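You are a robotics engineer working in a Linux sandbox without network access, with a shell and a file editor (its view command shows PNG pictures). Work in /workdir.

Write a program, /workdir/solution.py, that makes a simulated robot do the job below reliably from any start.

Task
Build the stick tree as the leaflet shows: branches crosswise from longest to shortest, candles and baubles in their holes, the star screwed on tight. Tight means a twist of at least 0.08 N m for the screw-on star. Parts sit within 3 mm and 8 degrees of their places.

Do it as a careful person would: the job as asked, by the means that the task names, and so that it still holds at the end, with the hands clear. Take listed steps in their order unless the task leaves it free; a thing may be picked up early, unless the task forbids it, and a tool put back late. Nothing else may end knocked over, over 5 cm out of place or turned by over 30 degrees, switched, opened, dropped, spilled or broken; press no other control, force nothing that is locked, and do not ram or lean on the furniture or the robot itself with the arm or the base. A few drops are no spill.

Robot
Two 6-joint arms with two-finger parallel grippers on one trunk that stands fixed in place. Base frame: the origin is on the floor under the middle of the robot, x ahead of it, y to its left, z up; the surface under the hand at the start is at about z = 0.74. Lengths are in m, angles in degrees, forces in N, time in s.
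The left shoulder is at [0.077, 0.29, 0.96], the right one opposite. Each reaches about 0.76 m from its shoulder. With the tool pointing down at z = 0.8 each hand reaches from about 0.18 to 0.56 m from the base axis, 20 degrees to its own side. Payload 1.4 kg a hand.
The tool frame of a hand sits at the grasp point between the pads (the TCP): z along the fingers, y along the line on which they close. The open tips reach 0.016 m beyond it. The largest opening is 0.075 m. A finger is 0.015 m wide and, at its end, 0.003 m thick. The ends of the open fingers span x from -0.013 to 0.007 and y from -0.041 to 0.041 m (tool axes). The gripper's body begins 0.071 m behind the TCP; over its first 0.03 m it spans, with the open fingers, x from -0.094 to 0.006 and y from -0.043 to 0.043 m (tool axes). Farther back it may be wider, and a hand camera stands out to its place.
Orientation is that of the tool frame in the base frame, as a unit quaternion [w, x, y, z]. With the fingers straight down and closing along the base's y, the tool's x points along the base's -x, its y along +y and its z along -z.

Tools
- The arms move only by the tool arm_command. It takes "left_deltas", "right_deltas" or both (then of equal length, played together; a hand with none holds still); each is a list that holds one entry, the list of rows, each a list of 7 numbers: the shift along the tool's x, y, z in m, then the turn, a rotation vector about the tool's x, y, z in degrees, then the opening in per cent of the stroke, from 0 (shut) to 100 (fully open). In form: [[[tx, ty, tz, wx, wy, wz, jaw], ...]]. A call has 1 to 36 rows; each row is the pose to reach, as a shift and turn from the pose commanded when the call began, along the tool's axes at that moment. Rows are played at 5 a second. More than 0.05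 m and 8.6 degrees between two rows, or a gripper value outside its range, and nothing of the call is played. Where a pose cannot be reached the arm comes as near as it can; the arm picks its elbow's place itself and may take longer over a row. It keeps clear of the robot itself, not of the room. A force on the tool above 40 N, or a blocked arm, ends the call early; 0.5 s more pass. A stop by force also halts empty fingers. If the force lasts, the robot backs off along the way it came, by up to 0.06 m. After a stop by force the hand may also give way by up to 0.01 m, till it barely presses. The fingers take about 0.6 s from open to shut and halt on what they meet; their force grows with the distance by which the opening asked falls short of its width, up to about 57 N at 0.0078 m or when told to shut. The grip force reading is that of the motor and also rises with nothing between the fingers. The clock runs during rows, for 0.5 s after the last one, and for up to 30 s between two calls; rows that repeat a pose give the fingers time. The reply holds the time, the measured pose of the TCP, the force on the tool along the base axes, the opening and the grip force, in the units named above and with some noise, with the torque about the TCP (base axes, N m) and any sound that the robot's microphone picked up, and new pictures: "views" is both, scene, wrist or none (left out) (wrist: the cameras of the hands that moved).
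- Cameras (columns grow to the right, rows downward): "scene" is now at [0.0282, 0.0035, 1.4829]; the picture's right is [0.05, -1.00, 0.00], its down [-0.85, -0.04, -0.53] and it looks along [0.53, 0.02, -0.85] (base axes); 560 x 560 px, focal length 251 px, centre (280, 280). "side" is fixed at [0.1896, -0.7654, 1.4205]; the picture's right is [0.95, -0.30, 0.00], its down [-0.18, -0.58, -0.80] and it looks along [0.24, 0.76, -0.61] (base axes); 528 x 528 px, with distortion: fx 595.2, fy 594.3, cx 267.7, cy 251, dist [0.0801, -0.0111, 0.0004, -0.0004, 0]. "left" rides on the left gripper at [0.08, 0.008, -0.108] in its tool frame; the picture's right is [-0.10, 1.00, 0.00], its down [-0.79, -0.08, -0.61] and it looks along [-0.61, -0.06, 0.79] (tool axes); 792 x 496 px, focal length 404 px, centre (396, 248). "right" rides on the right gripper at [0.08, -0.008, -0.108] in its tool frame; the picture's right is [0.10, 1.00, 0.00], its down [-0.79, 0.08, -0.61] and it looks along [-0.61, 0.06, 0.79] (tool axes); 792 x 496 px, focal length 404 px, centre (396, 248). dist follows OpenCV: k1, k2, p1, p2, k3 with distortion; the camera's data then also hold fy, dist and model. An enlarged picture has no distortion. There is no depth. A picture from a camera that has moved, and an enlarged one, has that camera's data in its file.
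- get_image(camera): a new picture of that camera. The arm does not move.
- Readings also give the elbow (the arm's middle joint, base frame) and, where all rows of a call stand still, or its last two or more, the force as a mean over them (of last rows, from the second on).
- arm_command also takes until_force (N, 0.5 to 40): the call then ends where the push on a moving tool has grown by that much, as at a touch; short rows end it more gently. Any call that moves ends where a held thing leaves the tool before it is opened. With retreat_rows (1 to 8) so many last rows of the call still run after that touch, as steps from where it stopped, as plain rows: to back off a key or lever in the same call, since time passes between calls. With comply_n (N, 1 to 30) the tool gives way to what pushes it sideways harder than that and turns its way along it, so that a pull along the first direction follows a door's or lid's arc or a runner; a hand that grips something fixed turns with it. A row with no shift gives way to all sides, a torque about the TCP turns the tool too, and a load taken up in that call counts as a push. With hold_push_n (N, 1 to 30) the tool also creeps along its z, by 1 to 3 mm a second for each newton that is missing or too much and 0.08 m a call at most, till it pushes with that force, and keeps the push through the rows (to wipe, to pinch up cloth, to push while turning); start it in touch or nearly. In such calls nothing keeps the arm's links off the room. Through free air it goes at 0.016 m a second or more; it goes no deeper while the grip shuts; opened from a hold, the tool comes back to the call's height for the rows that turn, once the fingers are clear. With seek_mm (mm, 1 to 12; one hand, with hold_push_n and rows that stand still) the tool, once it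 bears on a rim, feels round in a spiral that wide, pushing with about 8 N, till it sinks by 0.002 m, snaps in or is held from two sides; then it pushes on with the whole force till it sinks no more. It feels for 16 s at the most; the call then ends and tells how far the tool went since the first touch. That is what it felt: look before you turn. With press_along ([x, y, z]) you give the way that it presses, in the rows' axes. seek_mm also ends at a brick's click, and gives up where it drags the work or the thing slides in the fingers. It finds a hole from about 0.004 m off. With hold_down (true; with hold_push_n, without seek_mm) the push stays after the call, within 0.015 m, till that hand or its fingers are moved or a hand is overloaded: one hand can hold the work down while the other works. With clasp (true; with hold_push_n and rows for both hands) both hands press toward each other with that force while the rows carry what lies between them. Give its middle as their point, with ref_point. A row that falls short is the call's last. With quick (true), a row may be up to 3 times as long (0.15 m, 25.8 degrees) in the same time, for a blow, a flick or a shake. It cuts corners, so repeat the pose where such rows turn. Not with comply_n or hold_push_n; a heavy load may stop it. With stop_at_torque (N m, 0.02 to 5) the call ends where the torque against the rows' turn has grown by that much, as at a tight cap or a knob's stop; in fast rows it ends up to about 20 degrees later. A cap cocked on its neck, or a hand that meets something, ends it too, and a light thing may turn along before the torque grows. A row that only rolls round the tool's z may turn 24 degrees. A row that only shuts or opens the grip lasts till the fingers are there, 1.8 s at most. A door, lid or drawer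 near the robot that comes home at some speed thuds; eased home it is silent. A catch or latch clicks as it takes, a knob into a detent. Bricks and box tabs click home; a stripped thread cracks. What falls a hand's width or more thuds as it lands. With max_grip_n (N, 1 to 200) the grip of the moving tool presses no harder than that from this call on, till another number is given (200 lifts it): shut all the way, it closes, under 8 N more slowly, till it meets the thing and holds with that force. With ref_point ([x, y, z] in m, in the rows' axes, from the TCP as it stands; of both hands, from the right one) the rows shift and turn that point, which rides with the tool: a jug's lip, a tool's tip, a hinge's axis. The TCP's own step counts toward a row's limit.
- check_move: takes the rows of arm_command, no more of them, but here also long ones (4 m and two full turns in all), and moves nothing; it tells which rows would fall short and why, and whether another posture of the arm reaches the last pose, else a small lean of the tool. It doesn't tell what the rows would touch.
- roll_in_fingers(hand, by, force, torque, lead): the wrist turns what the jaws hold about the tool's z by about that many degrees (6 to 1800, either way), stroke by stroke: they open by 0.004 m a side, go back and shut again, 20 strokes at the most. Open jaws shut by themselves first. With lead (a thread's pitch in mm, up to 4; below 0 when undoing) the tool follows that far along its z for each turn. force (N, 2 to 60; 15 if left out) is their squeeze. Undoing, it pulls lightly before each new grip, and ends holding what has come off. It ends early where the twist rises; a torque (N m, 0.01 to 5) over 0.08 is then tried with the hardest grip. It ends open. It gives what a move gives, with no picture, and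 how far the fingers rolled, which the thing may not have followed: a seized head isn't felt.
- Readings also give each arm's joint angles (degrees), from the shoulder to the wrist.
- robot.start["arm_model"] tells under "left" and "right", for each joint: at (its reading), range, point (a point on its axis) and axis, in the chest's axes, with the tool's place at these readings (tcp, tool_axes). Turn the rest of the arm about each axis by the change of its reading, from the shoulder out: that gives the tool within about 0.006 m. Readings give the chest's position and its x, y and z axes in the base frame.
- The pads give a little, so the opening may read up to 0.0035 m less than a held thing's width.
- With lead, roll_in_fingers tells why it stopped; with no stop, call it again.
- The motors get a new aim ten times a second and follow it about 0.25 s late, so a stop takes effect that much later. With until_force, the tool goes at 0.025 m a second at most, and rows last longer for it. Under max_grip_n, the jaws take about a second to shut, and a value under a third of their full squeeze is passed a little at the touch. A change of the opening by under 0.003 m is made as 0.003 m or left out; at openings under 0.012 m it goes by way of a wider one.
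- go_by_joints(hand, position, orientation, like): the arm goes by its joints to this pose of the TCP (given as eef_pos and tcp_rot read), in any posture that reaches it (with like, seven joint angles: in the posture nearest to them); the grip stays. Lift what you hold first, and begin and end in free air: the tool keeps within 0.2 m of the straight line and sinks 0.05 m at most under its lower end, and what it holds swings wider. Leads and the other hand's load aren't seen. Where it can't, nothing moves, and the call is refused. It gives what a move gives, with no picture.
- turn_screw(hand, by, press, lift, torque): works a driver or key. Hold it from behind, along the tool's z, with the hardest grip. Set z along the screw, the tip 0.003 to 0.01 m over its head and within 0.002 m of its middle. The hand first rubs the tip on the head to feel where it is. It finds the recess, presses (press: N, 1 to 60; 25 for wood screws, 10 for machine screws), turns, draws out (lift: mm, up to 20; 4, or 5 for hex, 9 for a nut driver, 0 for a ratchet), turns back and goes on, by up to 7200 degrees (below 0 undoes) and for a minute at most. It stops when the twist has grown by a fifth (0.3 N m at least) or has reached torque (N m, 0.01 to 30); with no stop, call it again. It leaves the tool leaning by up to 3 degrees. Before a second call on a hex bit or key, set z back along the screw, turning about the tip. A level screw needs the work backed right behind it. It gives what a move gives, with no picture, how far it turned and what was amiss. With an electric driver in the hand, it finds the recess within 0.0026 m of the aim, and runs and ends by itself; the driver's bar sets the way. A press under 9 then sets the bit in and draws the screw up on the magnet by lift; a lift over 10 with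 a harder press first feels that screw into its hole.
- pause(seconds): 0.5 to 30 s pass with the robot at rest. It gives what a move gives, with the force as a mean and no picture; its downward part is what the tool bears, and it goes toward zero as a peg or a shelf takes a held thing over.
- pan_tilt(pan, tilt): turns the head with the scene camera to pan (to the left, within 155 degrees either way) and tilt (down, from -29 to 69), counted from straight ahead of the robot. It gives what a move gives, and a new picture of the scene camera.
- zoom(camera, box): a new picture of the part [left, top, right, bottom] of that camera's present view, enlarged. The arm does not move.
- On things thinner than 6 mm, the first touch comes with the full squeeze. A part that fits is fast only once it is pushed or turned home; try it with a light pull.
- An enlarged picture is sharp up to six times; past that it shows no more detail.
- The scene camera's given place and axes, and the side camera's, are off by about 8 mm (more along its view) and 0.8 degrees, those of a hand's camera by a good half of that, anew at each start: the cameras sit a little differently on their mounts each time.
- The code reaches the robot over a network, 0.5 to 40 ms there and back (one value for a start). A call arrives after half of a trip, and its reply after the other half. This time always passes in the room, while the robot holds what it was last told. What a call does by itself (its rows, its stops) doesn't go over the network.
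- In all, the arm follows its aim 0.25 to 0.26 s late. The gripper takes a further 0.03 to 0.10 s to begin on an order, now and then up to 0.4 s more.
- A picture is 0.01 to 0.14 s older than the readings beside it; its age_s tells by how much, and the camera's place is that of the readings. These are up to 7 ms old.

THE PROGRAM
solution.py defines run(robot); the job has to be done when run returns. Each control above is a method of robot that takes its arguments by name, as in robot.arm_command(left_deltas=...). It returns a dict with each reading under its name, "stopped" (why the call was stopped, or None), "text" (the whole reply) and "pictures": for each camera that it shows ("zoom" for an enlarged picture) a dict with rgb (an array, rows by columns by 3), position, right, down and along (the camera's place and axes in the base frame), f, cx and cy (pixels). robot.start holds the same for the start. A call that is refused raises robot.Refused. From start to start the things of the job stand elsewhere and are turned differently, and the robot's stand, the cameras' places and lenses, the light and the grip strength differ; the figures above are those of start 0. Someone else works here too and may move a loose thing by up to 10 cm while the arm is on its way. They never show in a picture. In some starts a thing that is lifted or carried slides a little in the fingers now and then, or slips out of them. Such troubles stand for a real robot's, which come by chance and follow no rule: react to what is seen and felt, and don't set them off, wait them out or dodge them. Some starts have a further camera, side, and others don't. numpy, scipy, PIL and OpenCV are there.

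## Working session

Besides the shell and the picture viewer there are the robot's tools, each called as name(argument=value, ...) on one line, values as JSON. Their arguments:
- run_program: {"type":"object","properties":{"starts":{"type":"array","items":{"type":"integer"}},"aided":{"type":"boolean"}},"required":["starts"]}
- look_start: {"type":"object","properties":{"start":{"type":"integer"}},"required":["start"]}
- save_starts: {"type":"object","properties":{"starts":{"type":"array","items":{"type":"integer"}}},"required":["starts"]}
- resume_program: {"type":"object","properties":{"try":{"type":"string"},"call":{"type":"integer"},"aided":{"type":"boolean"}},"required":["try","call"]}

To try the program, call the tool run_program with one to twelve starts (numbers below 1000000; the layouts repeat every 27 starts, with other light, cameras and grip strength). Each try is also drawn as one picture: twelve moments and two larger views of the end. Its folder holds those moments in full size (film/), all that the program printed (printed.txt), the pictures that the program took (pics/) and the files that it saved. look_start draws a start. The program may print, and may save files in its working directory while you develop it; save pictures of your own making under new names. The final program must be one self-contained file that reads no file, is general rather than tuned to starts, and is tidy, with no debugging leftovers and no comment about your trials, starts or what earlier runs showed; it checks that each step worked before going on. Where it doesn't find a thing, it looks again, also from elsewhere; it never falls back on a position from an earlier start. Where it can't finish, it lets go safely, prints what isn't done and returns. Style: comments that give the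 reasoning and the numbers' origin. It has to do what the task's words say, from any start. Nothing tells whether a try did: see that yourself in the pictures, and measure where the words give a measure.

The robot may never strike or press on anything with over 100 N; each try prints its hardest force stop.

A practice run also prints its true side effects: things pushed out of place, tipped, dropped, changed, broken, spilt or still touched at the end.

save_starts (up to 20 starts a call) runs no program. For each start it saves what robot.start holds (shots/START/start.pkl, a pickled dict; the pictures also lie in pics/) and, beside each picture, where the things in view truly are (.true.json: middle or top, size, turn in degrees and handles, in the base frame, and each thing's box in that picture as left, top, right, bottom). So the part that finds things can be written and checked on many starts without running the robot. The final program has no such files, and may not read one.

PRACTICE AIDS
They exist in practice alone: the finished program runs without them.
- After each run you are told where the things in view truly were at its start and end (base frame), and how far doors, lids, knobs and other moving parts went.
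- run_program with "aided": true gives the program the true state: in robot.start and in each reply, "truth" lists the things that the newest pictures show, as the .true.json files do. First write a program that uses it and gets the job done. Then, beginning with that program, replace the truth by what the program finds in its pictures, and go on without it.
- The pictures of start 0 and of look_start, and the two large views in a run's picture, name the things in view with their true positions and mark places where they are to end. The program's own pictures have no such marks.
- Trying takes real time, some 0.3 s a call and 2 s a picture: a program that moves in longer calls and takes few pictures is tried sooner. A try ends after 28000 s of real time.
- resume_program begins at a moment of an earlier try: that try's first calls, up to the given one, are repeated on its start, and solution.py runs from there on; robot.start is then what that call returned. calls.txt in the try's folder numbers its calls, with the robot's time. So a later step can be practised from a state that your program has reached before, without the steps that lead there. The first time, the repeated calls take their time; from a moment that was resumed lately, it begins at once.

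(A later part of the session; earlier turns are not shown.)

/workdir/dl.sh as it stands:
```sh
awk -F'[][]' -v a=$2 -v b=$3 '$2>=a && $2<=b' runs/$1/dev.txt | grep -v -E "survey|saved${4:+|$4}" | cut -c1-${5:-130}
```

```bash
cd /workdir; cat src/job.py
```

```text
# ---------------------------------------------------------------- the job

SWING = 90  # the hand turns the star this far at a time; its tips and its faces take turns between the pads


class Seat:
    """A part's place in the tree: `local` in the frame of the part that carries it, reached from `depth` above."""

    def __init__(self, name, local, depth, on=None):
        self.name, self.local, self.depth, self.on, self.thing = name, local, depth, on, None

    def upright(self, foot):
        """Its pose in a tree with no play in its holes."""
        return (self.on.upright(foot) if self.on else foot.T) @ self.local

    def pose(self, foot):
        """Its pose on the part that carries it. Pictures hardly tell how the rod leans once the branches hide it."""
        return self.on.thing.T @ self.local if self.on and self.on.on and self.on.thing else self.upright(foot)


def leaflet():
    """The seats in the leaflet's order. Of the ornaments those at the back come first, while there is most room."""
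    rod = Seat("rod", pose(None, (0, 0, SOCKET_TOP - SOCKET_DEPTH)), SOCKET_DEPTH)
    branches = []
    for level in range(len(BRANCH_LENGTHS)):
        under = SOCKET_DEPTH + level * BRANCH_HEIGHT
        branches.append(Seat(f"branch {level + 1}", pose(rot_z(0 if level % 2 else 90), (0, 0, under + BRANCH_HEIGHT / 2)),
                             ROD_LENGTH - under, rod))
    ornaments = [Seat(ORNAMENT_ON[level], pose(None, (end * (BRANCH_LENGTHS[level] / 2 - HOLE_FROM_END), 0,
                                                      BRANCH_HEIGHT / 2 - STEM_LENGTH)), STEM_LENGTH, branches[level])
                 for level in (1, 0, 5, 4) for end in (1, -1)]
    star = Seat("star", pose(None, (0, 0, BRANCH_HEIGHT / 2 + STAR_SEAT)), branches[-1].depth - BRANCH_HEIGHT - STAR_SEAT, branches[-1])
    return [rod, *branches, *ornaments, star]


def facing(T, like):
    """The turn of T by a multiple of 90 degrees about its z that comes nearest to the pose `like`."""
    return pose(rot_z(90 * round(heading(T[:3, :3].T @ like[:3, 0]) / 90)))


def eased(start, end):
    """Angles from start to end, 6 degrees apart on the average, that set off and stop gently."""
    n = 1 + int(abs(end - start) / 6) + 2 * (abs(end - start) > 15)
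    return start + (end - start) * (1 - np.cos(np.linspace(0, np.pi, n + 1)[1:])) / 2


class Job(Handler):

    def __init__(self, robot):
        super().__init__(robot)
        self.seats, self.tight = leaflet(), False
        self.safe = {}  # the poses at which parts were found to stay within reach

    def empty_seats(self, name=None):
        return [seat for seat in self.seats if seat.thing is None and name in (None, seat.name)]

    def touched(self):
        """What pictures tell of the half hidden parts is kept within the play of their holes. The socket keeps
        the rod square, and ornaments go with their branches."""
        super().touched()
        for seat in self.seats[:-1]:
            if seat.thing and seat.name in ORNAMENTS:
                seat.thing.T = seat.pose(self.bench.foot)
            elif seat.thing:
                T = seat.upright(self.bench.foot)
                aside = 0.001 + 0.02 * max(0, T[2, 3] - BOARD_TOP - SOCKET_TOP)
                most = np.array([aside, aside, 0.0005, *np.radians((1.5, 1.5, 10 if seat.on else 0))])
                seat.thing.T = displaced(T, np.clip(difference(seat.thing.T, T), -most, most))

    def spot_of(self, seat, solids):
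        T = seat.pose(self.bench.foot)
        if seat.name in ORNAMENTS:
            return hole_spot(seat.name, T, solids)
        if seat.name == "star":
            return Spot(seat.name, [shifted(T, (seat.depth - SLEEVE_SLIDE - 0.001) * UP)], 0.016, solids, True, SWING)
        return Spot(seat.name, [T], seat.depth + 0.012, solids, True)

    # ---- getting hold of the next part

    def outlook(self, thing):
        """The loose parts that will be gone when a part's turn comes, and the parts of the tree that will have come."""
        empty = self.empty_seats()
        before = empty[:[seat.name for seat in empty].index(thing.name)]
        names = [seat.name for seat in before] + [thing.name]
        return ([t for t in self.bench.loose if t.name in names],
                [part(seat.name, seat.upright(self.bench.foot)) for seat in before])

    def make_room(self):
        """Move the parts away that the growing tree would put out of reach, while they can still be taken,
        and branches that it would roof over."""
        arms = self.arms.values()
        for thing in list(self.bench.loose):
            if thing in self.safe and gap(thing.T, self.safe[thing])[0] < 0.006 or thing not in self.bench.loose:
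                continue
            gone, come = self.outlook(thing)
            later = best_move(arms, self.where_it_lies(thing, gone, come))
            roofed = thing.name.startswith("branch") and Solids([self.bench.crown()]).gap(moved_beads(thing.T, thing.shape.beads)) < 0.005
            if come and (roofed or later is None or later[0] > 4.5 and best_move(arms, self.where_it_lies(thing), limit=later[0] - 2)):
                goals = [self.spot_of(seat, self.solids(gone, come)) for seat in self.empty_seats(thing.name)[-2:]]
                plan = self.plan_shift(thing, goals, gone, come)
                DEV.say('endangered', thing.name, thing.p.round(3), bool(plan))
                if plan:
                    self.shift(*plan)
                elif len(self.bench.built) < 5:  # the parts that leave the table first may open a way
                    continue
            self.safe[thing] = thing.T

    def plan_move(self, things, seats):
        """The thing that is easiest to bring to the first seat that any of them can be brought to: that thing,
        a Reach at it and the seat; or None."""
        spots = [self.where_it_lies(thing) for thing in things]
        for seat in seats if things else ():
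            goal = self.spot_of(seat, self.solids([t for t in things if t in self.bench.loose]))
            moves = [(move, t) for t, spot in zip(things, spots) if (move := best_move(self.arms.values(), goal, spot))]
            if moves:
                (cost, place, take), thing = min(moves, key=lambda m: m[0][0])
                DEV.say('fetch', seat.name, self.seats.index(seat), take.arm.hand, 'cost %.1f' % cost, 'play', take.play, place.play, 'hold', (take.hold.T[:3, 3] * 1000).round(), take.hold.T[:3, 2].round(2))
                return thing, take, seat

    def fetch(self, seats):
        """Pick up a part in a hold that serves at one of the seats, and return the arm and that seat.

        Ornaments that lie go first, as few seats suit them. The hole at the back may call for a level hand,
        which can take an ornament only out of another hole of the tree. Else the part is laid down afresh."""
        name = seats[0].name
        for _ in range(6):
            loose = [t for t in self.bench.loose if t.name == name]
            lying = [t for t in loose if lies(t)]
            lenders = {seat.thing: seat for seat in self.seats[self.seats.index(seats[0]):] if seat.name == name and seat.thing}
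            goals = [self.spot_of(seat, self.solids(loose)) for seat in seats]
            move = self.plan_move(lying, seats)
            shift = None if move else first(self.plan_shift(t, goals) for t in lying)
            if not shift:
                move = move or self.plan_move(loose, seats[:1]) or self.plan_move(list(lenders), seats[:1]) or self.plan_move(loose, seats[1:])
            if move:
                thing, take, seat = move
                if thing in lenders:
                    self.vacate(lenders[thing])
                    self.bench.loose.append(thing)
                self.pick(thing, take)
                return take.arm, seat
            self.shift(*(shift or first(self.plan_shift(t, goals, anyhow=anyhow) for anyhow in (False, True) for t in loose)
                         or self.plan_clearing(loose)))
        raise Trouble(f"the {name} stays out of reach")

    def plan_clearing(self, things):
        """A part that is in the way of taking one of the things, and how to shift it."""
        for thing, other in itertools.product(things, self.bench.loose):
            near = other is not thing and Solids([other]).gap(moved_beads(thing.T, thing.shape.beads)) < 0.1
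            if near and best_move(self.arms.values(), self.where_it_lies(thing, [other])):
                if shift := self.plan_shift(other, [], anyhow=True):
                    return shift
        raise Trouble(f"there is no way to take the {things[0].name}")

    # ---- setting it into the tree

    def thread_on(self, arm, seat):
        """Lower the rod into its socket, or a branch over the rod. Returns the Reach and the eyes."""
        foot, rod = self.bench.foot, self.seats[0]
        mouth = seat.upright(foot)[:3, 3] + (seat.depth - (BRANCH_HEIGHT / 2 if seat.on else 0)) * UP
        reach, eyes = self.carry(arm, self.spot_of(seat, self.solids()), mouth + np.outer((-0.02 if seat.on else 0.002, 0.01, 0.035), UP))
        turn = facing(seat.upright(foot), reach.T)
        entered = seat.depth - (ROD_LENGTH - ROD_SHAFT)

        def over(height):
            """A branch meets the rod where that leans to, and draws it upright on the way down."""
            lean = apply(rod.thing.T, ROD_NECK * UP) - apply(rod.upright(foot), ROD_NECK * UP) if seat.on else 0
            share = np.clip(1 - (entered - height) / min(entered, 0.036), 0, 1)
            return shifted(seat.upright(foot), share * lean * np.array([1, 1, 0]) + height * UP) @ turn

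        steps = [seat.depth - 0.007, seat.depth - 0.019]
        steps += list(np.linspace(steps[-1], -0.002, 2 + int(steps[-1] / 0.045))[1:])
        for attempt in range(4):
            self.line_up(reach, lambda: over(seat.depth + 0.006), (0.0012, 0.0012, 0.003, 1.7), eyes, rod.thing or foot)
            for height in steps:
                goal = over(height) @ inv(arm.grip)
                self.line(arm, goal, 0.005 if height > entered - 0.01 else 0.008, free=False)
                DEV.say('lowered to %.3f' % height, (difference(arm.tool(), goal) * 1000).round(1))
                if arm.tool()[2, 3] - goal[2, 3] > 0.0045 - min(height, 0):
                    break
            else:
                return reach, eyes
            DEV.say('JAM')
            self.line(arm, over(seat.depth + 0.012) @ inv(arm.grip), 0.008, free=False)
            self.touched()
        raise Trouble(f"the {seat.name} jams")

    def fill(self, arm, seat):
        """Bring what a hand holds into a seat, and see that it sits there."""
        thing = arm.held
        if seat.name in ORNAMENTS or seat.name == "star":
            reach, eyes = self.stick_in(arm, self.spot_of(seat, self.solids()), seat.on.thing, seat.local, seat.depth)
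        else:
            reach, eyes = self.thread_on(arm, seat)
        T = seat.pose(self.bench.foot)
        if seat.name == "star":  # a quarter turn starts the thread before the fingers leave it
            tool = arm.tool()
            self.glide(arm, [arm.solve(turned(tool, np.radians(a) * UP, T[:3, 3])) for a in eased(0, -SWING)], free=False)
            T = arm.tool() @ arm.grip
        self.take_in(seat, thing, T)
        self.let_go(reach)
        self.look(*eyes)
        DEV.say('left', seat.name, '%.2f %d' % (thing.score, thing.seen), (difference(thing.T, seat.pose(self.bench.foot)) * 1000).round(1), 'foot', (difference(self.bench.foot.T, self.bench.frame) * 1000).round(1))
        if not (self.sits(seat) or self.confirm(seat)):
            self.vacate(seat)
            raise Trouble(f"the {seat.name} does not sit in its place")

    def take_in(self, seat, thing, T):
        seat.thing, thing.T = thing, T
        self.bench.built.append(thing)
        self.touched()

    def vacate(self, seat):
        self.bench.built.remove(seat.thing)
        seat.thing = None

    def sits(self, seat):
        """Whether the last look showed a seat's part in its place. The star may still be high on its thread."""
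        off = inv(seat.pose(self.bench.foot)) @ seat.thing.T
        high = seat.depth - 0.002 if seat.name == "star" and not self.tight else 0.002
        aside = 0.0025 + (0 if seat.name in ORNAMENTS else 0.02 * (seat.thing.p[2] - BOARD_TOP))  # the rod leans in its socket
        return seat.thing.seen >= 12 and seat.thing.score > 0.6 and np.linalg.norm(off[:2, 3]) < aside and off[2, 3] < high and off[2, 2] > 0.99

    def confirm(self, seat):
        """Whether a seat's part shows in its place from one of three sides."""
        for arm in self.sides_of(seat.thing):
            self.touched()
            self.look([arm])
            DEV.say('confirm', seat.name, '%.2f %d' % (seat.thing.score, seat.thing.seen), (difference(seat.thing.T, seat.pose(self.bench.foot)) * 1000).round(1))
            if self.sits(seat):
                return True
        return False

    def screw_down(self):
        """Turn the star in strokes till it is tight.

        The last turns go in small steps, and end when the torque has grown by 0.18 N m over that of the free
        strokes. That is twice what is asked; much more would twist the branches out of true. The hand bears down
        with 6 N, so that the loose foot holds up to about 0.28 N m. If the foot is seen to turn, that ends them too."""
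        seat, foot = self.seats[-1], self.bench.foot
        star = seat.thing

        def tool(azimuth, lower=0.0):
            """The pads lie at the level pair of tips, and go round the foot's axis, so that they don't drag the tree."""
            R = tool_axes(azimuth, 60)
            return pose(R, (*foot.p[:2], star.p[2] + STAR_TIPS - lower) - R @ (-0.004, 0, 0.006))

        def sweep(arm):
            return [tool(heading(foot.p - arm.shoulder) + a) for a in range(-45, 56, 20)]

        def turn(start, end, push):
            reply = self.glide(arm, [arm.solve(tool(a, 0.001)) for a in eased(start, end)], False, push)
            star.T = pose(rot_z(end - start) @ star.T[:3, :3], star.p)
            torques.append(reply[arm.hand + "_wrist_torque"][2])
            return end

        def foot_heading():
            watcher = self.other(arm)
            view = View(self.hand_picture(watcher), watcher.camera()) if watcher in hands else self.head_view(corners)
            star_pose = star.T
            if self.bench.find_tree(view.fixed(), self.covers(), 0) < 0.5:
                raise Trouble("the foot is not to be seen")
            star.T = star_pose
            return heading(foot.T[:, 0])

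        corners = apply(foot.T, [(0.06 * x, 0.06 * y, 0.022) for x in (-1, 1) for y in (-1, 1)])
        arm = max(self.arms.values(), key=lambda arm: min(arm.room(arm.solve(T)) for T in sweep(arm)) + 5 * (gap(arm.tool(), star.T)[0] < 0.12))
        end, now = heading(foot.p - arm.shoulder) - 45, None
        self.park(self.other(arm))
        heights, torques = [], [0.0]
        while not self.tight:
            start = end + 55 + wrap(heading(star.T[:, 0]) - end - 55, SWING)
            if now is None:
                self.travel(arm, arm.solve(stand_off(tool(start))), FULL_OPENING)
                hands, _ = self.watch(arm, sweep(arm), corners)
                self.line(arm, tool(start), 0.008)
            else:
                self.glide(arm, [arm.solve(tool(a)) for a in eased(now, start)])
            self.touched()
            star.doubt = ((0.002,) * 3, (2, 2, 6))
            self.look(hands, None if len(hands) > 1 else foot.p)
            heights.append((inv(seat.pose(foot)) @ star.T)[2, 3])
            DEV.say('stroke', len(heights), 'height %.2f' % (heights[-1] * 1000), 'score %.2f foot %.2f %d' % (star.score, foot.score, foot.seen), (difference(foot.T, self.bench.frame)[:2] * 1000).round(1), 'yaw %.1f' % heading(foot.T[:, 0]), 'top', ((seat.on.thing.p - foot.p)[:2] * 1000).round(1), 'tq', torques[-1:])
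            # With a pitch of 1 mm, eight strokes bring it 2 mm down.
            if min(star.score, foot.score) < 0.5 or len(heights) > 8 and heights[-9] - heights[-1] < 0.0005:
                raise Trouble("the star does not follow its thread")
            if heights[-1] > 0.0006:  # a stroke is 0.25 mm, a height good to 0.15
                self.set_jaw(arm, 0, 0, 0, max_grip_n=8)
                now = turn(start, end, 0.5)
            else:
                self.set_jaw(arm, 0, 0, 0, max_grip_n=20)
                now, before = start, foot_heading()
                while now > end and not self.tight:
                    now = turn(now, max(end, now - (2 if max(torques[-2:]) > np.median(torques) + 0.06 else 8)), 6)
                    self.tight = wrap(before - foot_heading()) > 1.5 or torques[-1] > np.median(torques) + 0.18
                    DEV.say('   step', '%.0f' % (now - end), 'tq', torques[-1], 'yaw %.1f' % heading(foot.T[:, 0]), 'op', arm.opening)
                self.glide(arm, [arm.q], False)
            self.set_jaw(arm, *3 * [FULL_OPENING], max_grip_n=200)
        self.line(arm, stand_off(arm.tool()), 0.008)

    def twists(self):
        """Measure with the head by how many degrees each branch stands turned on the foot."""
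        for arm in self.arms.values():
            self.park(arm)
        foot, seats = self.bench.foot, self.seats[1:1 + len(BRANCH_LENGTHS)]
        view = self.head_view(np.vstack([apply(t.T, t.shape.corners[0]) for t in [foot] + [seat.thing for seat in seats]])).fixed()
        for seat in 2 * seats[::-1]:  # each hides parts of the others
            if seat is seats[-1]:
                self.bench.find_tree(view, self.covers(), 0)
            doubt = 0.0003 * self.seats.index(seat), (0.5, 0.5, 2.5)  # the rod leans in its socket
            guesses = [part(seat.name, seat.upright(foot) @ pose(rot_z(twist)), doubt) for twist in np.arange(-10.5, 5, 1.5)]
            seat.thing.T = best_fit([view], guesses, self.bench.things([seat.thing]), 0.003, 2)[0].T
            self.touched()
        return {seat: heading((inv(seat.upright(foot)) @ seat.thing.T)[:, 0]) for seat in seats}

    def turn_branch(self, seat, twist):
        """Shut a hand slowly on the place where a branch's end is to be, so that one finger pushes it there.
        Returns whether a hand has room for that."""
        foot, ornaments = self.bench.foot, [s for s in self.seats if s.name in ORNAMENTS]
        straight = self.solids([seat.thing] + [s.thing for s in ornaments], [part(s.name, s.upright(foot)) for s in ornaments])
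        before, after = (Spot(seat.name, [seat.upright(foot) @ pose(rot_z(twist))], 0, solids) for solids in (self.solids([seat.thing]), straight))
        end, found = (0.009 - seat.thing.shape.length / 2, 0, 0), []
        for arm, pitch in itertools.product(self.arms.values(), (40, 50, 60, 70)):
            wide = before.cheapest(arm, Hold(tool_axes(0, pitch), end, PADS, FULL_OPENING, 0))
            shut = after.cheapest(arm, Hold(tool_axes(0, pitch), end, PADS, BRANCH_WIDTH, 0))
            if wide and shut and np.allclose(wide.T, shut.T):
                found.append((wide.cost + shut.cost, shut))
        if not found:
            return False
        reach = min(found, key=lambda f: f[0])[1]
        arm, on_foot = reach.arm, inv(foot.T) @ reach.T @ reach.hold.T
        DEV.say('turn', seat.name, twist, arm.hand, np.round([f[0] for f in found], 1), reach.play, reach.hold.T[:3, 2].round(2))
        self.travel(arm, arm.solve(stand_off(foot.T @ on_foot)), FULL_OPENING)
        self.look([arm])
        tool = foot.T @ on_foot
        self.line(arm, stand_off(tool, 0.005), 0.007)
        miss = self.settle(arm, tool, PADS, (0.001, 0.001, 0.002), 6, way_out(tool))
        DEV.say('at end', (miss * 1000).round(1))
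        if np.linalg.norm(miss) < 0.004:
            self.set_jaw(arm, *np.linspace(FULL_OPENING, BRANCH_WIDTH + 0.002, 11), *2 * [BRANCH_WIDTH - 0.002])
            self.set_jaw(arm, *3 * [FULL_OPENING])
        self.line(arm, stand_off(arm.tool()), 0.008)
        return True

    def straighten(self, tries):
        """Tightening drags the branches round by the play of the square holes, some 6 degrees. Where ornaments are
        over 2 mm out of line, their branch is turned back, the lowest first, as it takes the others along."""
        def stray(pair, turn=0):
            return max(abs(np.radians(twists[seat] + turn)) * (seat.thing.shape.length / 2 - HOLE_FROM_END) for seat in pair)

        twists, seats = self.twists(), [self.seats[1 + level] for level in ORNAMENT_ON]
        DEV.say('twists', np.round(list(twists.values()), 1))
        for i, seat in enumerate(seats):
            pair, short = seats[i:i + 2], 0
            for _ in range(tries):
                turn = min(np.arange(-5, 10, 0.1), key=partial(stray, pair))
                aim = twists[seat] + turn + short
                if stray(pair) < 0.002 or abs(turn) < 0.5 or not self.turn_branch(seat, aim):
                    break
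                twists = self.twists()
                short = np.clip(aim - twists[seat], -1.5, 1.5)  # the hand gives way a little
                DEV.say('twists', np.round(list(twists.values()), 1), 'foot %.1f' % heading(self.bench.foot.T[:, 0]))

    # ---- the whole

    def account_for(self, name):
        """Look for parts of a name that are not known to be anywhere. One may have dropped into its seat, where
        from afar it seems to lie loose."""
        for seat, thing in itertools.product(self.empty_seats(name), list(self.bench.loose)):
            if thing.name == name and not seat.thing and gap(thing.T, seat.pose(self.bench.foot))[0] < 0.04:
                self.bench.loose.remove(thing)
                self.try_seat(seat)
        for look_further in (self.survey, *[partial(self.try_seat, seat) for seat in self.empty_seats(name)], partial(self.search, name)):
            if name in self.bench.missing(self.wanted()):
                look_further()

    def try_seat(self, seat):
        DEV.say('try seat', self.seats.index(seat))
        T = self.spot_of(seat, self.solids()).poses[0][0] if seat.name == "star" else seat.pose(self.bench.foot)
        self.take_in(seat, part(seat.name, T), T)
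        if not self.confirm(seat):
            self.vacate(seat)

    def inspect(self):
        """See that every part of the finished tree shows in its place. The rod is hidden by then."""
        unseen = self.seats[:0:-1]
        while unseen:
            seat = unseen[0]
            if not self.confirm(seat):
                if seat.name in ORNAMENTS:
                    self.vacate(seat)
                raise Trouble(f"the {seat.name} does not show in its place")
            unseen = [seat for seat in unseen if not self.sits(seat)]

    def go_on_with(self, arm, seats):
        """Try one of the seats again with a part that is still in the fingers, or else lay it aside."""
        with suppress(Trouble):
            self.measure_held(arm)
        if arm.held:
            seat = first(seat for seat in seats if seat.name == arm.held.name and
                         self.spot_of(seat, self.solids()).cheapest(arm, self.present_hold(arm), MEASURED))
            self.fill(arm, seat) if seat else self.lay_aside(arm)

    def next_step(self, troubles):
        """Do what is due, the more thoroughly the more `troubles` it has had. Returns whether the tree is finished."""
        empty, holder = self.empty_seats(), first(arm for arm in self.arms.values() if arm.held)
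        if holder:
            self.go_on_with(holder, self.empty_seats(empty[0].name) if troubles % 3 else [])
        elif empty:
            name = empty[0].name
            self.account_for(name)
            for thing in list(self.bench.loose):
                if undecided(thing) and thing not in self.safe or thing.name == name and troubles > 2:
                    self.examine(thing)
            if not any(t.name == name for t in self.bench.loose) and self.empty_seats(name):
                raise Trouble(f"the {name} is not to be seen")
            self.make_room()
            if self.empty_seats(name):
                self.fill(*self.fetch(self.empty_seats(name)))
        elif not self.tight:
            self.screw_down()
        else:
            self.straighten(5 if troubles < 2 else 0)
            self.inspect()
            return True
        return False

    def build(self):
        """Go through the steps. After a trouble the hands draw back and the table is looked over again."""
        troubles, upset = Counter(), False
        for _ in range(3 * len(self.seats)):
            stage = len(self.bench.built)
            try:
                if upset:
                    self.draw_back()
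                    self.survey()
                if self.next_step(troubles[stage]):
                    return
                DEV.save(self, 'n%d' % len(self.bench.built))
                upset = False
            except (Trouble, self.robot.Refused) as trouble:
                DEV.say('TROUBLE', trouble)
                troubles[stage], upset = troubles[stage] + 1, True
                if troubles[stage] == 9:
                    raise
        raise Trouble("too much went wrong")

    def leave(self):
        """Let go of everything, and take the hands clear."""
        self.draw_back()
        for _, arm in itertools.product(range(3), self.arms.values()):
            with suppress(Trouble, self.robot.Refused):
                if arm.held:
                    self.lay_aside(arm)
                self.park(arm)
```

```bash
cd /workdir; cat src/handle.py
```

```text
# ---------------------------------------------------------------- taking parts up and setting them down

LIFT = 0.033  # clears all that lies on the table, and keeps a branch below the tree's lowest
JUST_OVER = 0.024  # this far back from a hold the fingertips are clear of the part


def hole_spot(name, T, solids):
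    """A hole in which an ornament ends at pose T. It is let go a little higher, and slides down the rest."""
    return Spot(name, [T @ pose(None, h * UP) for h in (0.003, 0.007)], 0.018, solids, True)


def first(results):
    return next(filter(None, results), None)


def lies(thing):
    return thing.name in ORNAMENTS and thing.T[2, 2] < 0.8


class Handler(Scout):
    """Moves single parts."""

    def solids(self, but=(), more=()):
        """For each hand, what it has to keep off while the other is parked."""
        things = self.bench.things(but) + self.bench.room + list(more)
        return {hand: Solids(things, self.other(arm).berth(self.other(arm).solve(PARKED[OTHER[hand]])))
                for hand, arm in self.arms.items()}

    def touched(self):
        """The tree may have shifted."""
        self.bench.foot.doubt = SLID
        for thing in self.bench.built:
            thing.doubt = TOUCHED

    def where_it_lies(self, thing, but=(), more=()):
        return Spot(thing.name, [thing.T], LIFT + (0.012 if thing.name == "rod" else 0), self.solids([thing, *but], more))

    def see_close(self, arm, thing):
        """Measure a part that a hand is about to take, unless the tree hides it; someone may have moved it."""
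        before = thing.T
        self.look([arm])
        DEV.say('pick', thing.name, 'score %.2f seen %d' % (thing.score, thing.seen), 'moved %.4f %.1f' % gap(thing.T, before), 'up %.2f' % thing.T[2, 2])
        if thing.seen > 9 and not showed(thing):
            self.bench.loose.remove(thing)
            raise Trouble(f"the {thing.name} is not where it was")
        return abs(apply(thing.T, thing.shape.beads[:, :3]) - apply(before, thing.shape.beads[:, :3])).max()

    def pick(self, thing, reach):
        arm, hold = reach.arm, reach.hold
        self.park(self.other(arm))
        for _ in range(3):
            thing.T = min((thing.T @ turn for turn in twins(thing.name)), key=lambda T: gap(T, reach.T)[1])
            thing.doubt = afresh(thing)
            self.travel(arm, arm.solve(stand_off(thing.T @ hold.T)), reach.opening)
            if self.see_close(arm, thing) < 0.004:
                break
            reach = self.where_it_lies(thing).cheapest(arm, hold, MEASURED)
            if reach is None:
                raise Trouble(f"the {thing.name} lies otherwise than it seemed")
        else:
            raise Trouble(f"the {thing.name} does not keep still")
        aside = max(0.0015, reach.play / 2)
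        for attempt in range(3):
            self.line(arm, stand_off(thing.T @ hold.T, JUST_OVER), 0.008, free=not attempt)
            self.see_close(arm, thing)
            tool = thing.T @ hold.T
            far, turn = gap(stand_off(tool, JUST_OVER), arm.tool())
            if far > 0.012 or turn > 12:
                raise Trouble(f"the {thing.name} lies otherwise than it seemed")
            self.settle(arm, stand_off(tool, JUST_OVER), PADS, (aside, aside, 0.003), 3, way_out(tool))
            self.line(arm, stand_off(tool, 0.005), 0.007)
            miss = self.settle(arm, tool, PADS, (0.0015,) * 3, 6, way_out(tool))
            DEV.say('at grip', (miss * 1000).round(1), 'opening', arm.opening, 'asked', arm.jaw)
            thing.doubt = afresh(thing)
            if np.linalg.norm(miss) < 0.005:
                break
        else:
            raise Trouble(f"the fingers do not get round the {thing.name}")
        self.bench.loose.remove(thing)
        thing.found_from, thing.votes = None, {}
        self.set_jaw(arm, hold.width + 0.002, hold.width - 0.002, 0, 0)
        DEV.say('gripped', arm.opening, hold.width)
        if not 0.8 < (arm.opening + 0.001) / hold.width < 1.25:
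            self.set_jaw(arm, reach.opening, reach.opening)
            raise Trouble(f"the fingers missed the {thing.name}")
        # The pads draw the part to the middle between them. A branch that was taken by its edges may fall square.
        arm.held, arm.grip = thing, shifted(inv(hold.T), (inv(arm.tool()) @ thing.T @ hold.T)[:3, 3] * (1, 0, 1))
        if not hold.steady and arm.opening < BRANCH_WIDTH:
            arm.grip = arm.grip @ pose(rot([math.atan(hold.T[2, 1] / hold.T[1, 1]), 0, 0]))
        self.line(arm, shifted(arm.tool(), reach.lift * UP), 0.007)
        if thing.name not in ORNAMENTS:  # one camera would only mislead about so small a thing
            self.look([arm])
        DEV.say('lifted %.2f' % thing.score, thing.seen, 'grip off', (difference(arm.grip, inv(hold.T)) * 1000).round(1))

    def present_hold(self, arm):
        back = inv(arm.grip)
        return Hold(back[:3, :3], back[:3, 3], np.zeros(3), arm.opening + 0.001, 0)  # the pads give a millimetre

    def carry(self, arm, spot, points):
        """Bring what a hand holds over a spot, and have the points there watched. The part may slide on the way, so
        it arrives well above the spot if there is room, and is measured again. Returns the Reach and the eyes."""
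        for _ in range(3):
            reach = spot.cheapest(arm, self.present_hold(arm), MEASURED)
            if reach is None:
                break
            above = [arm.solve(shifted(reach.T, (reach.lift + h) * UP) @ reach.hold.T) for h in (0.023, 0.013, 0.006, 0)]
            self.park(self.other(arm))
            self.travel(arm, next((q for q in above if arm.room(q) > 2 and self.obstacles(arm).gap(arm.beads(q)) > 0.006), above[-1]))
            eyes = self.watch(arm, reach.tools(), points)
            self.look(*eyes)
            far, turn = gap(reach.hold.T, inv(arm.grip))
            DEV.say('carried', arm.held.name, 'score %.2f' % arm.held.score, 'slid %.4f %.1f' % (far, turn), 'cost %.1f' % reach.cost, 'play', reach.play, 'hands', len(eyes[0]))
            if far < 0.004 and turn < 4 and arm.held.score > (0.6 if arm.held.name in ORNAMENTS and spot.seated else 0):
                return reach, eyes
        raise Trouble(f"the {arm.held.name} sits badly in the fingers")

    def let_go(self, reach):
        arm = reach.arm
        thing, arm.held = arm.held, None
        self.set_jaw(arm, reach.hold.width - 0.002, reach.opening, reach.opening)
        self.line(arm, stand_off(arm.tool()), 0.008)
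        return thing

    def watch(self, arm, tools, points):
        """Bring the other hand's camera to where it sees the points from another side, clear of an arm that is
        to pass through the poses `tools`. Returns the eyes: the hands that see, and where the head is to look."""
        watcher, way = self.other(arm), [arm.solve(T) for T in tools] + [arm.q]
        carried = arm.carried(min(FULL_OPENING, arm.opening + 0.016))
        swept = np.vstack([arm.berth(q, carried) for q in way if q is not None])
        across, middle = tools[0][:3, 1], np.mean(points, axis=0)
        q = self.viewpoint(watcher, points, lambda sight: 0.2 * (0.3 + abs(unit(sight) @ across)) / np.linalg.norm(sight),
                           swept, distances=(0.18, 0.22, 0.28, 0.38))
        if q is None:
            return [arm], middle
        self.travel(watcher, q, FULL_OPENING)
        return [arm, watcher], None if arm.held is None or arm.held.name in ORNAMENTS else middle

    def line_up(self, reach, want, within, eyes, carrier):
        """Bring what a hand holds to the pose that the function `want` gives, which goes by the part `carrier`.
        `within` holds the metres along each axis, and the degrees, that it may miss."""
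        arm = reach.arm
        for attempt in range(6):
            goal = want() @ inv(arm.grip)
            far, turn = gap(goal, arm.tool())
            if far > 0.005 or turn > 2:
                self.line(arm, goal, 0.006)
            self.settle(arm, goal, arm.grip[:3, 3], np.multiply(within[:3], 0.8), 8 if attempt else 1)
            if not any(self.look(*eyes) and carrier.score > 0.5 and arm.held.score > 0.4 for _ in range(3)):
                raise Trouble(f"the {arm.held.name} or the {carrier.name} is not where it should be")
            far, turn = gap(reach.hold.T, inv(arm.grip))
            if far > 0.007 or turn > 10:
                raise Trouble(f"the {arm.held.name} has slid in the fingers")
            miss = difference(want(), arm.held.T)
            DEV.say('line up', arm.held.name, 'score %.2f %d on %.2f %d' % (arm.held.score, arm.held.seen, carrier.score, carrier.seen), (miss[:3] * 1000).round(1), np.degrees(miss[3:]).round(1), 'model', ((arm.held.p - (arm.tool() @ arm.grip)[:3, 3]) * 1000).round(1))
            if (np.append(abs(miss[:3]), gap(want(), arm.held.T)[1]) < np.multiply(within, 1 + 0.1 * attempt)).all():
                return

    def stick_in(self, arm, spot, carrier, local, depth=STEM_LENGTH):
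        """Set a stem into a hole, or the star's sleeve over its stud, and keep hold of it. `local` is the part's
        pose there in the frame of the part `carrier`. Returns the Reach and the eyes."""
        thing, seat = arm.held, carrier.T @ local
        reach, eyes = self.carry(arm, spot, apply(seat, np.outer((0.014, 0.02, 0.033), UP)))
        turn, release = pose(rot_z(heading((inv(seat) @ reach.T)[:3, 0]))), (inv(seat) @ reach.T)[2, 3]

        def over(height):
            return carrier.T @ local @ pose(None, height * UP) @ turn

        for attempt in range(6):
            # The chamfer finds the hole from 1.3 mm off. In one short step from there it has no time to stray.
            self.line_up(reach, lambda: over(depth + 0.0035), (0.0007, 0.0007, 0.0015, 3 if thing.name in ORNAMENTS else 1.8), eyes, carrier)
            for height in (depth - 0.0045, depth - 0.007):
                self.line(arm, over(height) @ inv(arm.grip), free=False)
                self.touched()
                seen = self.look(*eyes) and carrier.score > 0.5
                tip = (inv(over(0)) @ arm.tool() @ arm.grip)[:3, 3]
                DEV.say('tip', (tip * 1000).round(1), 'scores %.2f %.2f' % (thing.score, carrier.score), 'carrier', (carrier.T[2, :2] * 1000).round(), '%.1f' % heading(carrier.T[:, 0]))
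                if seen and tip[2] < depth - 0.0025 and np.linalg.norm(tip[:2]) < 0.0023:
                    self.line(arm, over(release) @ inv(arm.grip), 0.004, free=False)
                    self.touched()
                    return reach, eyes
                if not seen or np.linalg.norm(tip[:2]) > 0.0013:
                    break
            self.line(arm, shifted(arm.tool(), (depth + 0.005 - tip[2]) * UP), 0.006, free=False)
            self.touched()
        raise Trouble(f"the {thing.name} does not find its hole")

    def free_poses(self, thing):
        """Poses in which a part could rest clear of the others, each with the rack in whose hole it would stand,
        or None on the board or the table."""
        bench = self.bench
        near = Solids(bench.loose + bench.room[1:])
        for rack, T in bench.rack_holes() if thing.name in ORNAMENTS else ():
            if near.gap(moved_beads(T, thing.shape.beads)) > 0.012:
                yield T, rack
        near = Solids([t for t in bench.things([thing]) if t.name != "board"] + [bench.crown()])
        for attempt in range(6000):
            R, height = (np.eye(3), 0.0) if thing.name == "bauble" and attempt % 2 else resting(thing.name)
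            p = np.array([self.rng.uniform(0.22, 0.58), self.rng.uniform(-0.38, 0.38), 0])
            T = pose(rot_z(self.rng.uniform(0, 360)) @ R)
            T[:3, 3] = p + (bench.floor(p) + height) * UP - T[:3, :3] @ thing.shape.bounds[0] * (1, 1, 0)
            beads = moved_beads(T, thing.shape.beads)
            x, y, _ = apply(inv(bench.frame), beads[:, :3]).T
            if -0.15 < x.min() and x.max() < 0.13 and abs(y).max() < 0.4 and near.gap(beads) > (0.025 if attempt < 1500 else 0.012):
                yield T, None

    def resting_spot(self, thing, T, rack, heights=None):
        solids, heights = self.solids([thing]), heights or (0, 0.003, 0.007)[:2 + (thing.name != "bauble")]
        if rack:
            return hole_spot(thing.name, T, solids)
        return Spot(thing.name, [shifted(T, h * UP) for h in heights], LIFT, solids)

    def put_down(self, arm, T, rack, spot=None):
        """Leave what a hand holds at one of its free poses."""
        thing, spot = arm.held, spot or self.resting_spot(arm.held, T, rack)
        if rack:
            reach, _ = self.stick_in(arm, spot, rack, inv(rack.T) @ T)
        else:
            reach, _ = self.carry(arm, spot, T[:3, 3] + np.outer((0.03, 0.05, 0.07), UP))
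            self.line(arm, shifted(reach.T, 0.006 * UP) @ inv(arm.grip), 0.008)
            self.line(arm, shifted(reach.T, -0.002 * UP) @ inv(arm.grip), 0.003, free=False)
        self.let_go(reach)
        thing.T = pose(reach.T[:3, :3], T[:3, 3])
        thing.doubt = SEATED if rack else afresh(thing)
        thing.found_from = arm.camera().p if thing.name == "bauble" and not rack else None
        self.bench.loose.append(thing)
        self.look([arm])
        DEV.say('put down', thing.name, 'score %.2f' % thing.score, 'off %.4f %.1f' % gap(thing.T, reach.T), 'rack' if rack else '')

    def plan_shift(self, thing, goals, but=(), more=(), anyhow=False):
        """The part, a Reach at it, and a free pose for it from where one hold will bring it to one of the spots `goals`,
        once the things `but` are gone and `more` have come. With `anyhow` the pose need not be such a one."""
        arms, here, found = self.arms.values(), self.where_it_lies(thing), []
        if best_move(arms, here) is None:
            return None
        goals = [(goal, best[0] + 5) for goal in goals if (best := best_move(arms, goal))]
        for T, rack in itertools.islice(self.free_poses(thing), 150):
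            now = best_move(arms, here, self.resting_spot(thing, T, rack))
            there = now and self.where_it_lies(part(thing.name, T), [thing, *but], more)
            later = now and first(best_move(arms, goal, there, limit=limit) for goal, limit in goals)
            if later or now and anyhow:
                # An ornament is safest in a hole, and much easier to set into the tree if it stands than if it lies.
                extra = 10 * (rack is None) + 10 * (T[2, 2] < 0.8)
                found.append((now[0] + (later[0] if later else 100) + extra, now[1], T, rack))
                if sum(cost < 100 for cost, *_ in found) == 4:
                    break
        return (thing, *min(found, key=lambda f: f[0])[1:]) if found else None

    def shift(self, thing, take, T, rack):
        DEV.say('shift', thing.name, take.arm.hand, thing.p.round(3), T[:3, 3].round(3), 'rack' if rack else '')
        self.pick(thing, take)
        self.put_down(take.arm, T, rack)

    def get_clear(self, arm):
        """Get a hand clear of what it may touch: straight up with a part, and else back along the fingers."""
        solids = self.obstacles(arm)
        if arm.held:
            beads = moved_beads(arm.tool() @ arm.grip, arm.held.shape.beads)
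            height = next((h for h in np.arange(0, 0.2, 0.005) if solids.gap(beads + (0, 0, h, 0)) > 0.005), 0)
            if height:
                self.line(arm, shifted(arm.tool(), (height + 0.005) * UP), 0.006, free=False)
        elif gap(arm.tool(), PARKED[arm.hand])[0] > 0.04:
            if arm.jaw < arm.opening - 0.002:
                self.set_jaw(arm, *3 * [arm.opening + 0.008], max_grip_n=200)
            q = arm.solve(stand_off(arm.tool()))
            if arm.room(q) > 0 and solids.gap(arm.beads(q)) > min(0.015, solids.gap(arm.beads())):
                self.line(arm, arm.tool(q), 0.008, free=False)

    def draw_back(self):
        for arm in self.arms.values():
            with suppress(Trouble, self.robot.Refused):  # the search for a free way may still get it out
                self.get_clear(arm)

    def measure_held(self, arm):
        """A hand's own camera hardly sees how a part has pivoted, so it shows the part to the other hand."""
        self.park(self.other(arm))
        self.travel(arm, arm.solve(pose(tool_axes(0, 40), (0.38, 0.28 * SIDE[arm.hand], 1.02))))
        self.look(*self.watch(arm, [arm.tool()], [apply(arm.tool() @ arm.grip, arm.held.shape.bounds[0])]))

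    def lay_aside(self, arm):
        """Put down what a hand holds. If the fingertips stand out under it, it is let go a little higher."""
        for heights in None, (0.006, 0.01, 0.016):
            for T, rack in itertools.islice(self.free_poses(arm.held), 300):
                spot = self.resting_spot(arm.held, T, rack, heights)
                if spot.cheapest(arm, self.present_hold(arm), 0.6 * MEASURED):
                    return self.put_down(arm, T, rack, spot)
        raise Trouble(f"there is no place for the {arm.held.name}")
```

```bash
cd /workdir; sh dl.sh 031_start70 545 900 "xxx" 170 | head -90
```

```text
[545]    held bauble [[25.98, 0.8], [22.08, 0.77], [19.12, 0.7], [21.4, 0.76], [21.78, 0.76]] [ -0.7  -0.3  -0.7   6.5 -15.6   1.3]
[545] carried bauble score 0.78 slid 0.0011 1.2 cost 6.2 play 0.004 hands 2
[546]    settle [ 1.  -0.6  1.9] back [0.8 0.4 0.8]
[547]    settle [ 0.  -0.2  1.6] back 
[549]    held bauble [[17.51, 0.88]] [  0.   -0.   -0.1  -0.3 -14.8   2.3]
[549] line up bauble score 0.90 21 on 0.93 111 [-0.4 -0.   1.8] [-0.2  1.1 -0.4] model [-0.  -0.  -0.1]
[549]    settle [-0.4 -0.1  1.7] back [0.9 0.4 0.8]
[550]    settle [0.  0.1 0.5] back 
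[552]    held bauble [[20.24, 0.95]] [ 0.2  0.1 -0.1 -1.   4.7 -0.6]
[552] line up bauble score 0.90 22 on 0.95 113 [0.3 0.4 0.7] [-0.  -0.4 -0. ] model [-0.  -0.  -0.1]
[555]    held bauble [[12.66, 0.79], [11.6, 0.75], [3.01, 0.51], [10.36, 0.75], [8.23, 0.67]] [-0.1  0.1 -0.   2.3 -3.3  0.3]
[555] tip [-0.6 -1.1 13.2] scores 0.85 0.95 carrier [-39.  10.] -0.2
[558]    held bauble [[15.55, 0.82], [6.73, 0.62], [6.53, 0.56], [10.84, 0.75], [8.55, 0.66]] [ -0.4  -0.2   0.4   0.8 -16.3   2.4]
[558] tip [ 4.8  2.8 13.1] scores 0.83 0.94 carrier [-46.  16.] 0.0
[559]    settle [-4.   2.5 -0.5] back [ 0.1 -0.7  1.5]
[560]    settle [ 0.8 -0.8  1.9] back 
[562]    held bauble [[17.33, 0.86]] [ 0.3  0.1 -0.  -2.  12.6 -1.8]
[562] line up bauble score 0.89 22 on 0.90 112 [ 0.7 -0.2  3. ] [-0.6 -2.5  0.2] model [-0.1 -0.1 -0.1]
[563]    settle [-1.6 -1.3 -0.5] back [ 0.1 -0.7  1.6]
[564]    settle [-0.3  1.1 -0.2] back 
[565]    settle [-0.2 -0.5  0.5] back 
[567]    held bauble [[18.25, 0.89]] [ -0.5  -0.1   0.2   3.1 -19.4   2.7]
[567] line up bauble score 0.88 22 on 0.93 114 [-0.9 -0.6  0.8] [-0.3  1.7 -0.6] model [-0.   0.  -0.1]
[567]    settle [-0.9 -0.5  0.7] back [ 0.1 -0.7  1.5]
[568]    settle [-0.7 -0.8  0.3] back 
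[569]    settle [-0.9  0.6 -2.3] back 
[570]    settle [-0.4  0.1 -0.4] back 
[572]    held bauble [[17.37, 0.86]] [ -0.2  -0.   -0.1   0.2 -10.8   1.6]
[572] line up bauble score 0.85 23 on 0.93 115 [-0.6  0.  -0.8] [-0.2  1.1 -0.4] model [ 0. -0.  0.]
[575]    held bauble [[8.29, 0.6], [6.38, 0.65], [4.61, 0.57], [7.45, 0.6], [1.99, 0.46]] [ -0.4  -0.    0.1   2.5 -12.    1.8]
[575] tip [ 0.3 -0.2 12.9] scores 0.76 0.94 carrier [-49.  17.] -0.9
[578]    held bauble [[14.57, 0.77], [-3.13, 0.28], [7.63, 0.61], [-5.78, 0.23], [12.47, 0.79]] [ -0.3  -0.1  -0.1   0.3 -16.    2.4]
[578] tip [ 3.3  1.4 12.8] scores 0.85 0.90 carrier [-51. -11.] -2.0
[579]    settle [-3.3  2.6 -2.4] back [ 0.1 -0.8  1.7]
[580]    settle [ 0.2  0.3 -0.1] back 
[582]    held bauble [[17.88, 0.86]] [ 0.7  0.2 -0.1 -0.3 26.9 -4. ]
[582] line up bauble score 0.93 23 on 0.94 111 [0.2 0.9 0.8] [-0.9 -2.4  0.3] model [-0.1  0.  -0.1]
[583]    settle [0.5 1.  0.3] back [ 0.1 -0.7  1.5]
[584]    settle [0.8 0.5 0. ] back 
[585]    settle [ 0.1  0.7 -0.4] back 
[586]    settle [1.  0.3 2.3] back 
[587]    settle [ 0.2  0.  -0.6] back 
[589]    held bauble [[18.04, 0.88]] [-0.  -0.   0.2 -1.9  4.8 -0.6]
[589] line up bauble score 0.77 23 on 0.92 113 [-0.   0.2 -0.6] [-0.3  0.  -0. ] model [-0.  -0.  -0.1]
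[592]    held bauble [[12.14, 0.7], [9.43, 0.73], [9.55, 0.7], [10.87, 0.79], [1.75, 0.44]] [ 0.1 -0.  -0.1  0.3 -1.2  0.2]
[592] tip [-0.1 -0.9 12.9] scores 0.75 0.90 carrier [-40. -28.] -2.9
[595]    held bauble [[13.3, 0.76], [-1.71, 0.35], [-1.87, 0.32], [10.64, 0.79], [1.43, 0.42]] [ -0.8  -0.2   0.    1.9 -35.7   5.4]
[595] tip [ 6.1  4.1 12.7] scores 0.91 0.93 carrier [-48. -35.] -2.5
[597]    settle [-0.2  1.1 -0.4] back [ 0.1 -0.8  1.7]
[598]    settle [-0.8  1.2 -0.7] back 
[600]    held bauble [[18.27, 0.87]] [ 0.5  0.1 -0.   1.1 20.2 -3.1]
[600] line up bauble score 0.87 23 on 0.97 114 [-1.   1.2  0.4] [-0.2 -1.6  0.2] model [-0.1  0.  -0.1]
[600]    settle [-1.   1.2  0.3] back [ 0.1 -0.8  1.6]
[601]    settle [0.  0.3 0.7] back 
[603]    held bauble [[18.04, 0.88]] [ 0.1 -0.1  0.2 -0.6  5.5 -0.8]
[603] line up bauble score 0.86 22 on 0.98 112 [0.  0.5 0.7] [-0.  -0.3  0.3] model [ 0. -0. -0.]
[606]    held bauble [[15.3, 0.83]] [ 0.   0.   0.  -0.2  1.9 -0.3]
[606] tip [ 0.2 -0.3 12.5] scores 0.86 0.92 carrier [-36. -35.] -3.0
[609]    held bauble [[14.28, 0.78], [8.37, 0.67], [-0.72, 0.38], [12.35, 0.82], [9.0, 0.67]] [ -0.6  -0.1   0.1   2.4 -27.1   4. ]
[609] tip [ 4.3  2.8 12.7] scores 0.93 0.91 carrier [-51. -33.] -3.4
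[611]    settle [ 0.2 -0.6  0.3] back [ 0.  -0.8  1.7]
[612]    settle [ 0.2 -0.  -1. ] back 
[614]    held bauble [[17.37, 0.84]] [ 0.6  0.1 -0.2  0.8 19.8 -3. ]
[614] line up bauble score 0.87 23 on 0.96 112 [0.1 0.3 0.1] [-0.2 -2.1  0.3] model [-0.1  0.  -0.1]
[617]    held bauble [[15.65, 0.8], [8.84, 0.65], [12.97, 0.8], [10.38, 0.71], [5.79, 0.56]] [-0.1 -0.1  0.2  1.1 -4.1  0.6]
[617] tip [ 0.3 -0.9 13.1] scores 0.89 0.98 carrier [-11.   3.] -3.6
[620]    held bauble [[12.71, 0.74], [5.31, 0.59], [5.12, 0.56], [9.09, 0.68], [9.02, 0.69]] [ -0.5  -0.1   0.1   2.2 -22.4   3.2]
[620] tip [ 4.5  0.  12.7] scores 0.84 0.90 carrier [-41. -29.] -2.9
[622]    settle [ 1.2 -0.8  0.5] back [0.9 0.5 0.9]
[623]    settle [ 0.1 -0.   0.2] back 
[625]    held bauble [[17.77, 0.86]] [ 0.7  0.1 -0.3  0.9 20.4 -3.1]
[625] line up bauble score 0.87 23 on 0.96 113 [0.2 0.  1. ] [-0.1 -2.2  0.3] model [-0.1  0.  -0.1]
[628]    held bauble [[13.0, 0.73], [3.84, 0.53], [4.78, 0.58], [5.0, 0.55], [3.99, 0.56]] [-0.1 -0.1 -0.1  0.4 -9.9  1.5]
[628] tip [-1.4 -2.3 13. ] scores 0.73 0.85 carrier [-42. -14.] -3.1
[629] TROUBLE the bauble does not find its hole
[632] travel left 16 rows, miss [-1.4 -1.3  0.1] [ 0.04 -0.37 -0.35  0.06 -0.24 -0.07] bauble
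[633] travel right 14 rows, miss [ 0.4  1.4 -0.5] [ 0.13 -0.08 -0.18 -0.15  0.3  -0.05] None
[637] travel left 6 rows, miss [-0.4 -1.3  0.7] [-0.33 -0.04  0.15  0.24  0.3   0.31] bauble
[639] travel right 31 rows, miss [-1.2  2.  -0.2] [ 0.25  0.29  0.37 -0.03 -0.2   0.12] None
[641]    held bauble [[31.19, 0.87]] [ -0.7   0.2   0.5   5.5 -11.8   1.6]
[642] travel right 26 rows, miss [-1.5 -1.8 -0.2] [-0.17 -0.18 -0.24 -0.1  -0.48  0.24] None
[643] travel left 16 rows, miss [ 0.1 -0.1  0.8] [-0.02 -0.14 -0.07 -0.1  -0.   -0.13] bauble
[644] travel right 14 rows, miss [ 0.1  1.  -0.6] [ 0.11  0.24  0.29  0.13 -0.05 -0.04] None
[646]    held bauble [[20.5, 0.89]] [ 1.6  0.2 -1.3  1.4 19.4 -3. ]
[646] carried bauble score 0.92 slid 0.0006 1.4 cost 9.7 play 0.0006 hands 2
[647]    settle [-0.   0.  -3.9] back [ 0.1 -0.8  1.6]
[648]    settle [ 0.7 -0.2  2.6] back 
[650]    held bauble [[18.31, 0.87]] [ -0.9  -0.2   0.3  -1.5 -29.7   4.4]
[650] line up bauble score 0.77 22 on 0.87 111 [-1.1  0.1  2.3] [-0.1  1.3 -0.6] model [ 0.  -0.2 -0. ]
[650]    settle [-1.1 -0.1  2.3] back [0.9 0.5 0.9]
```

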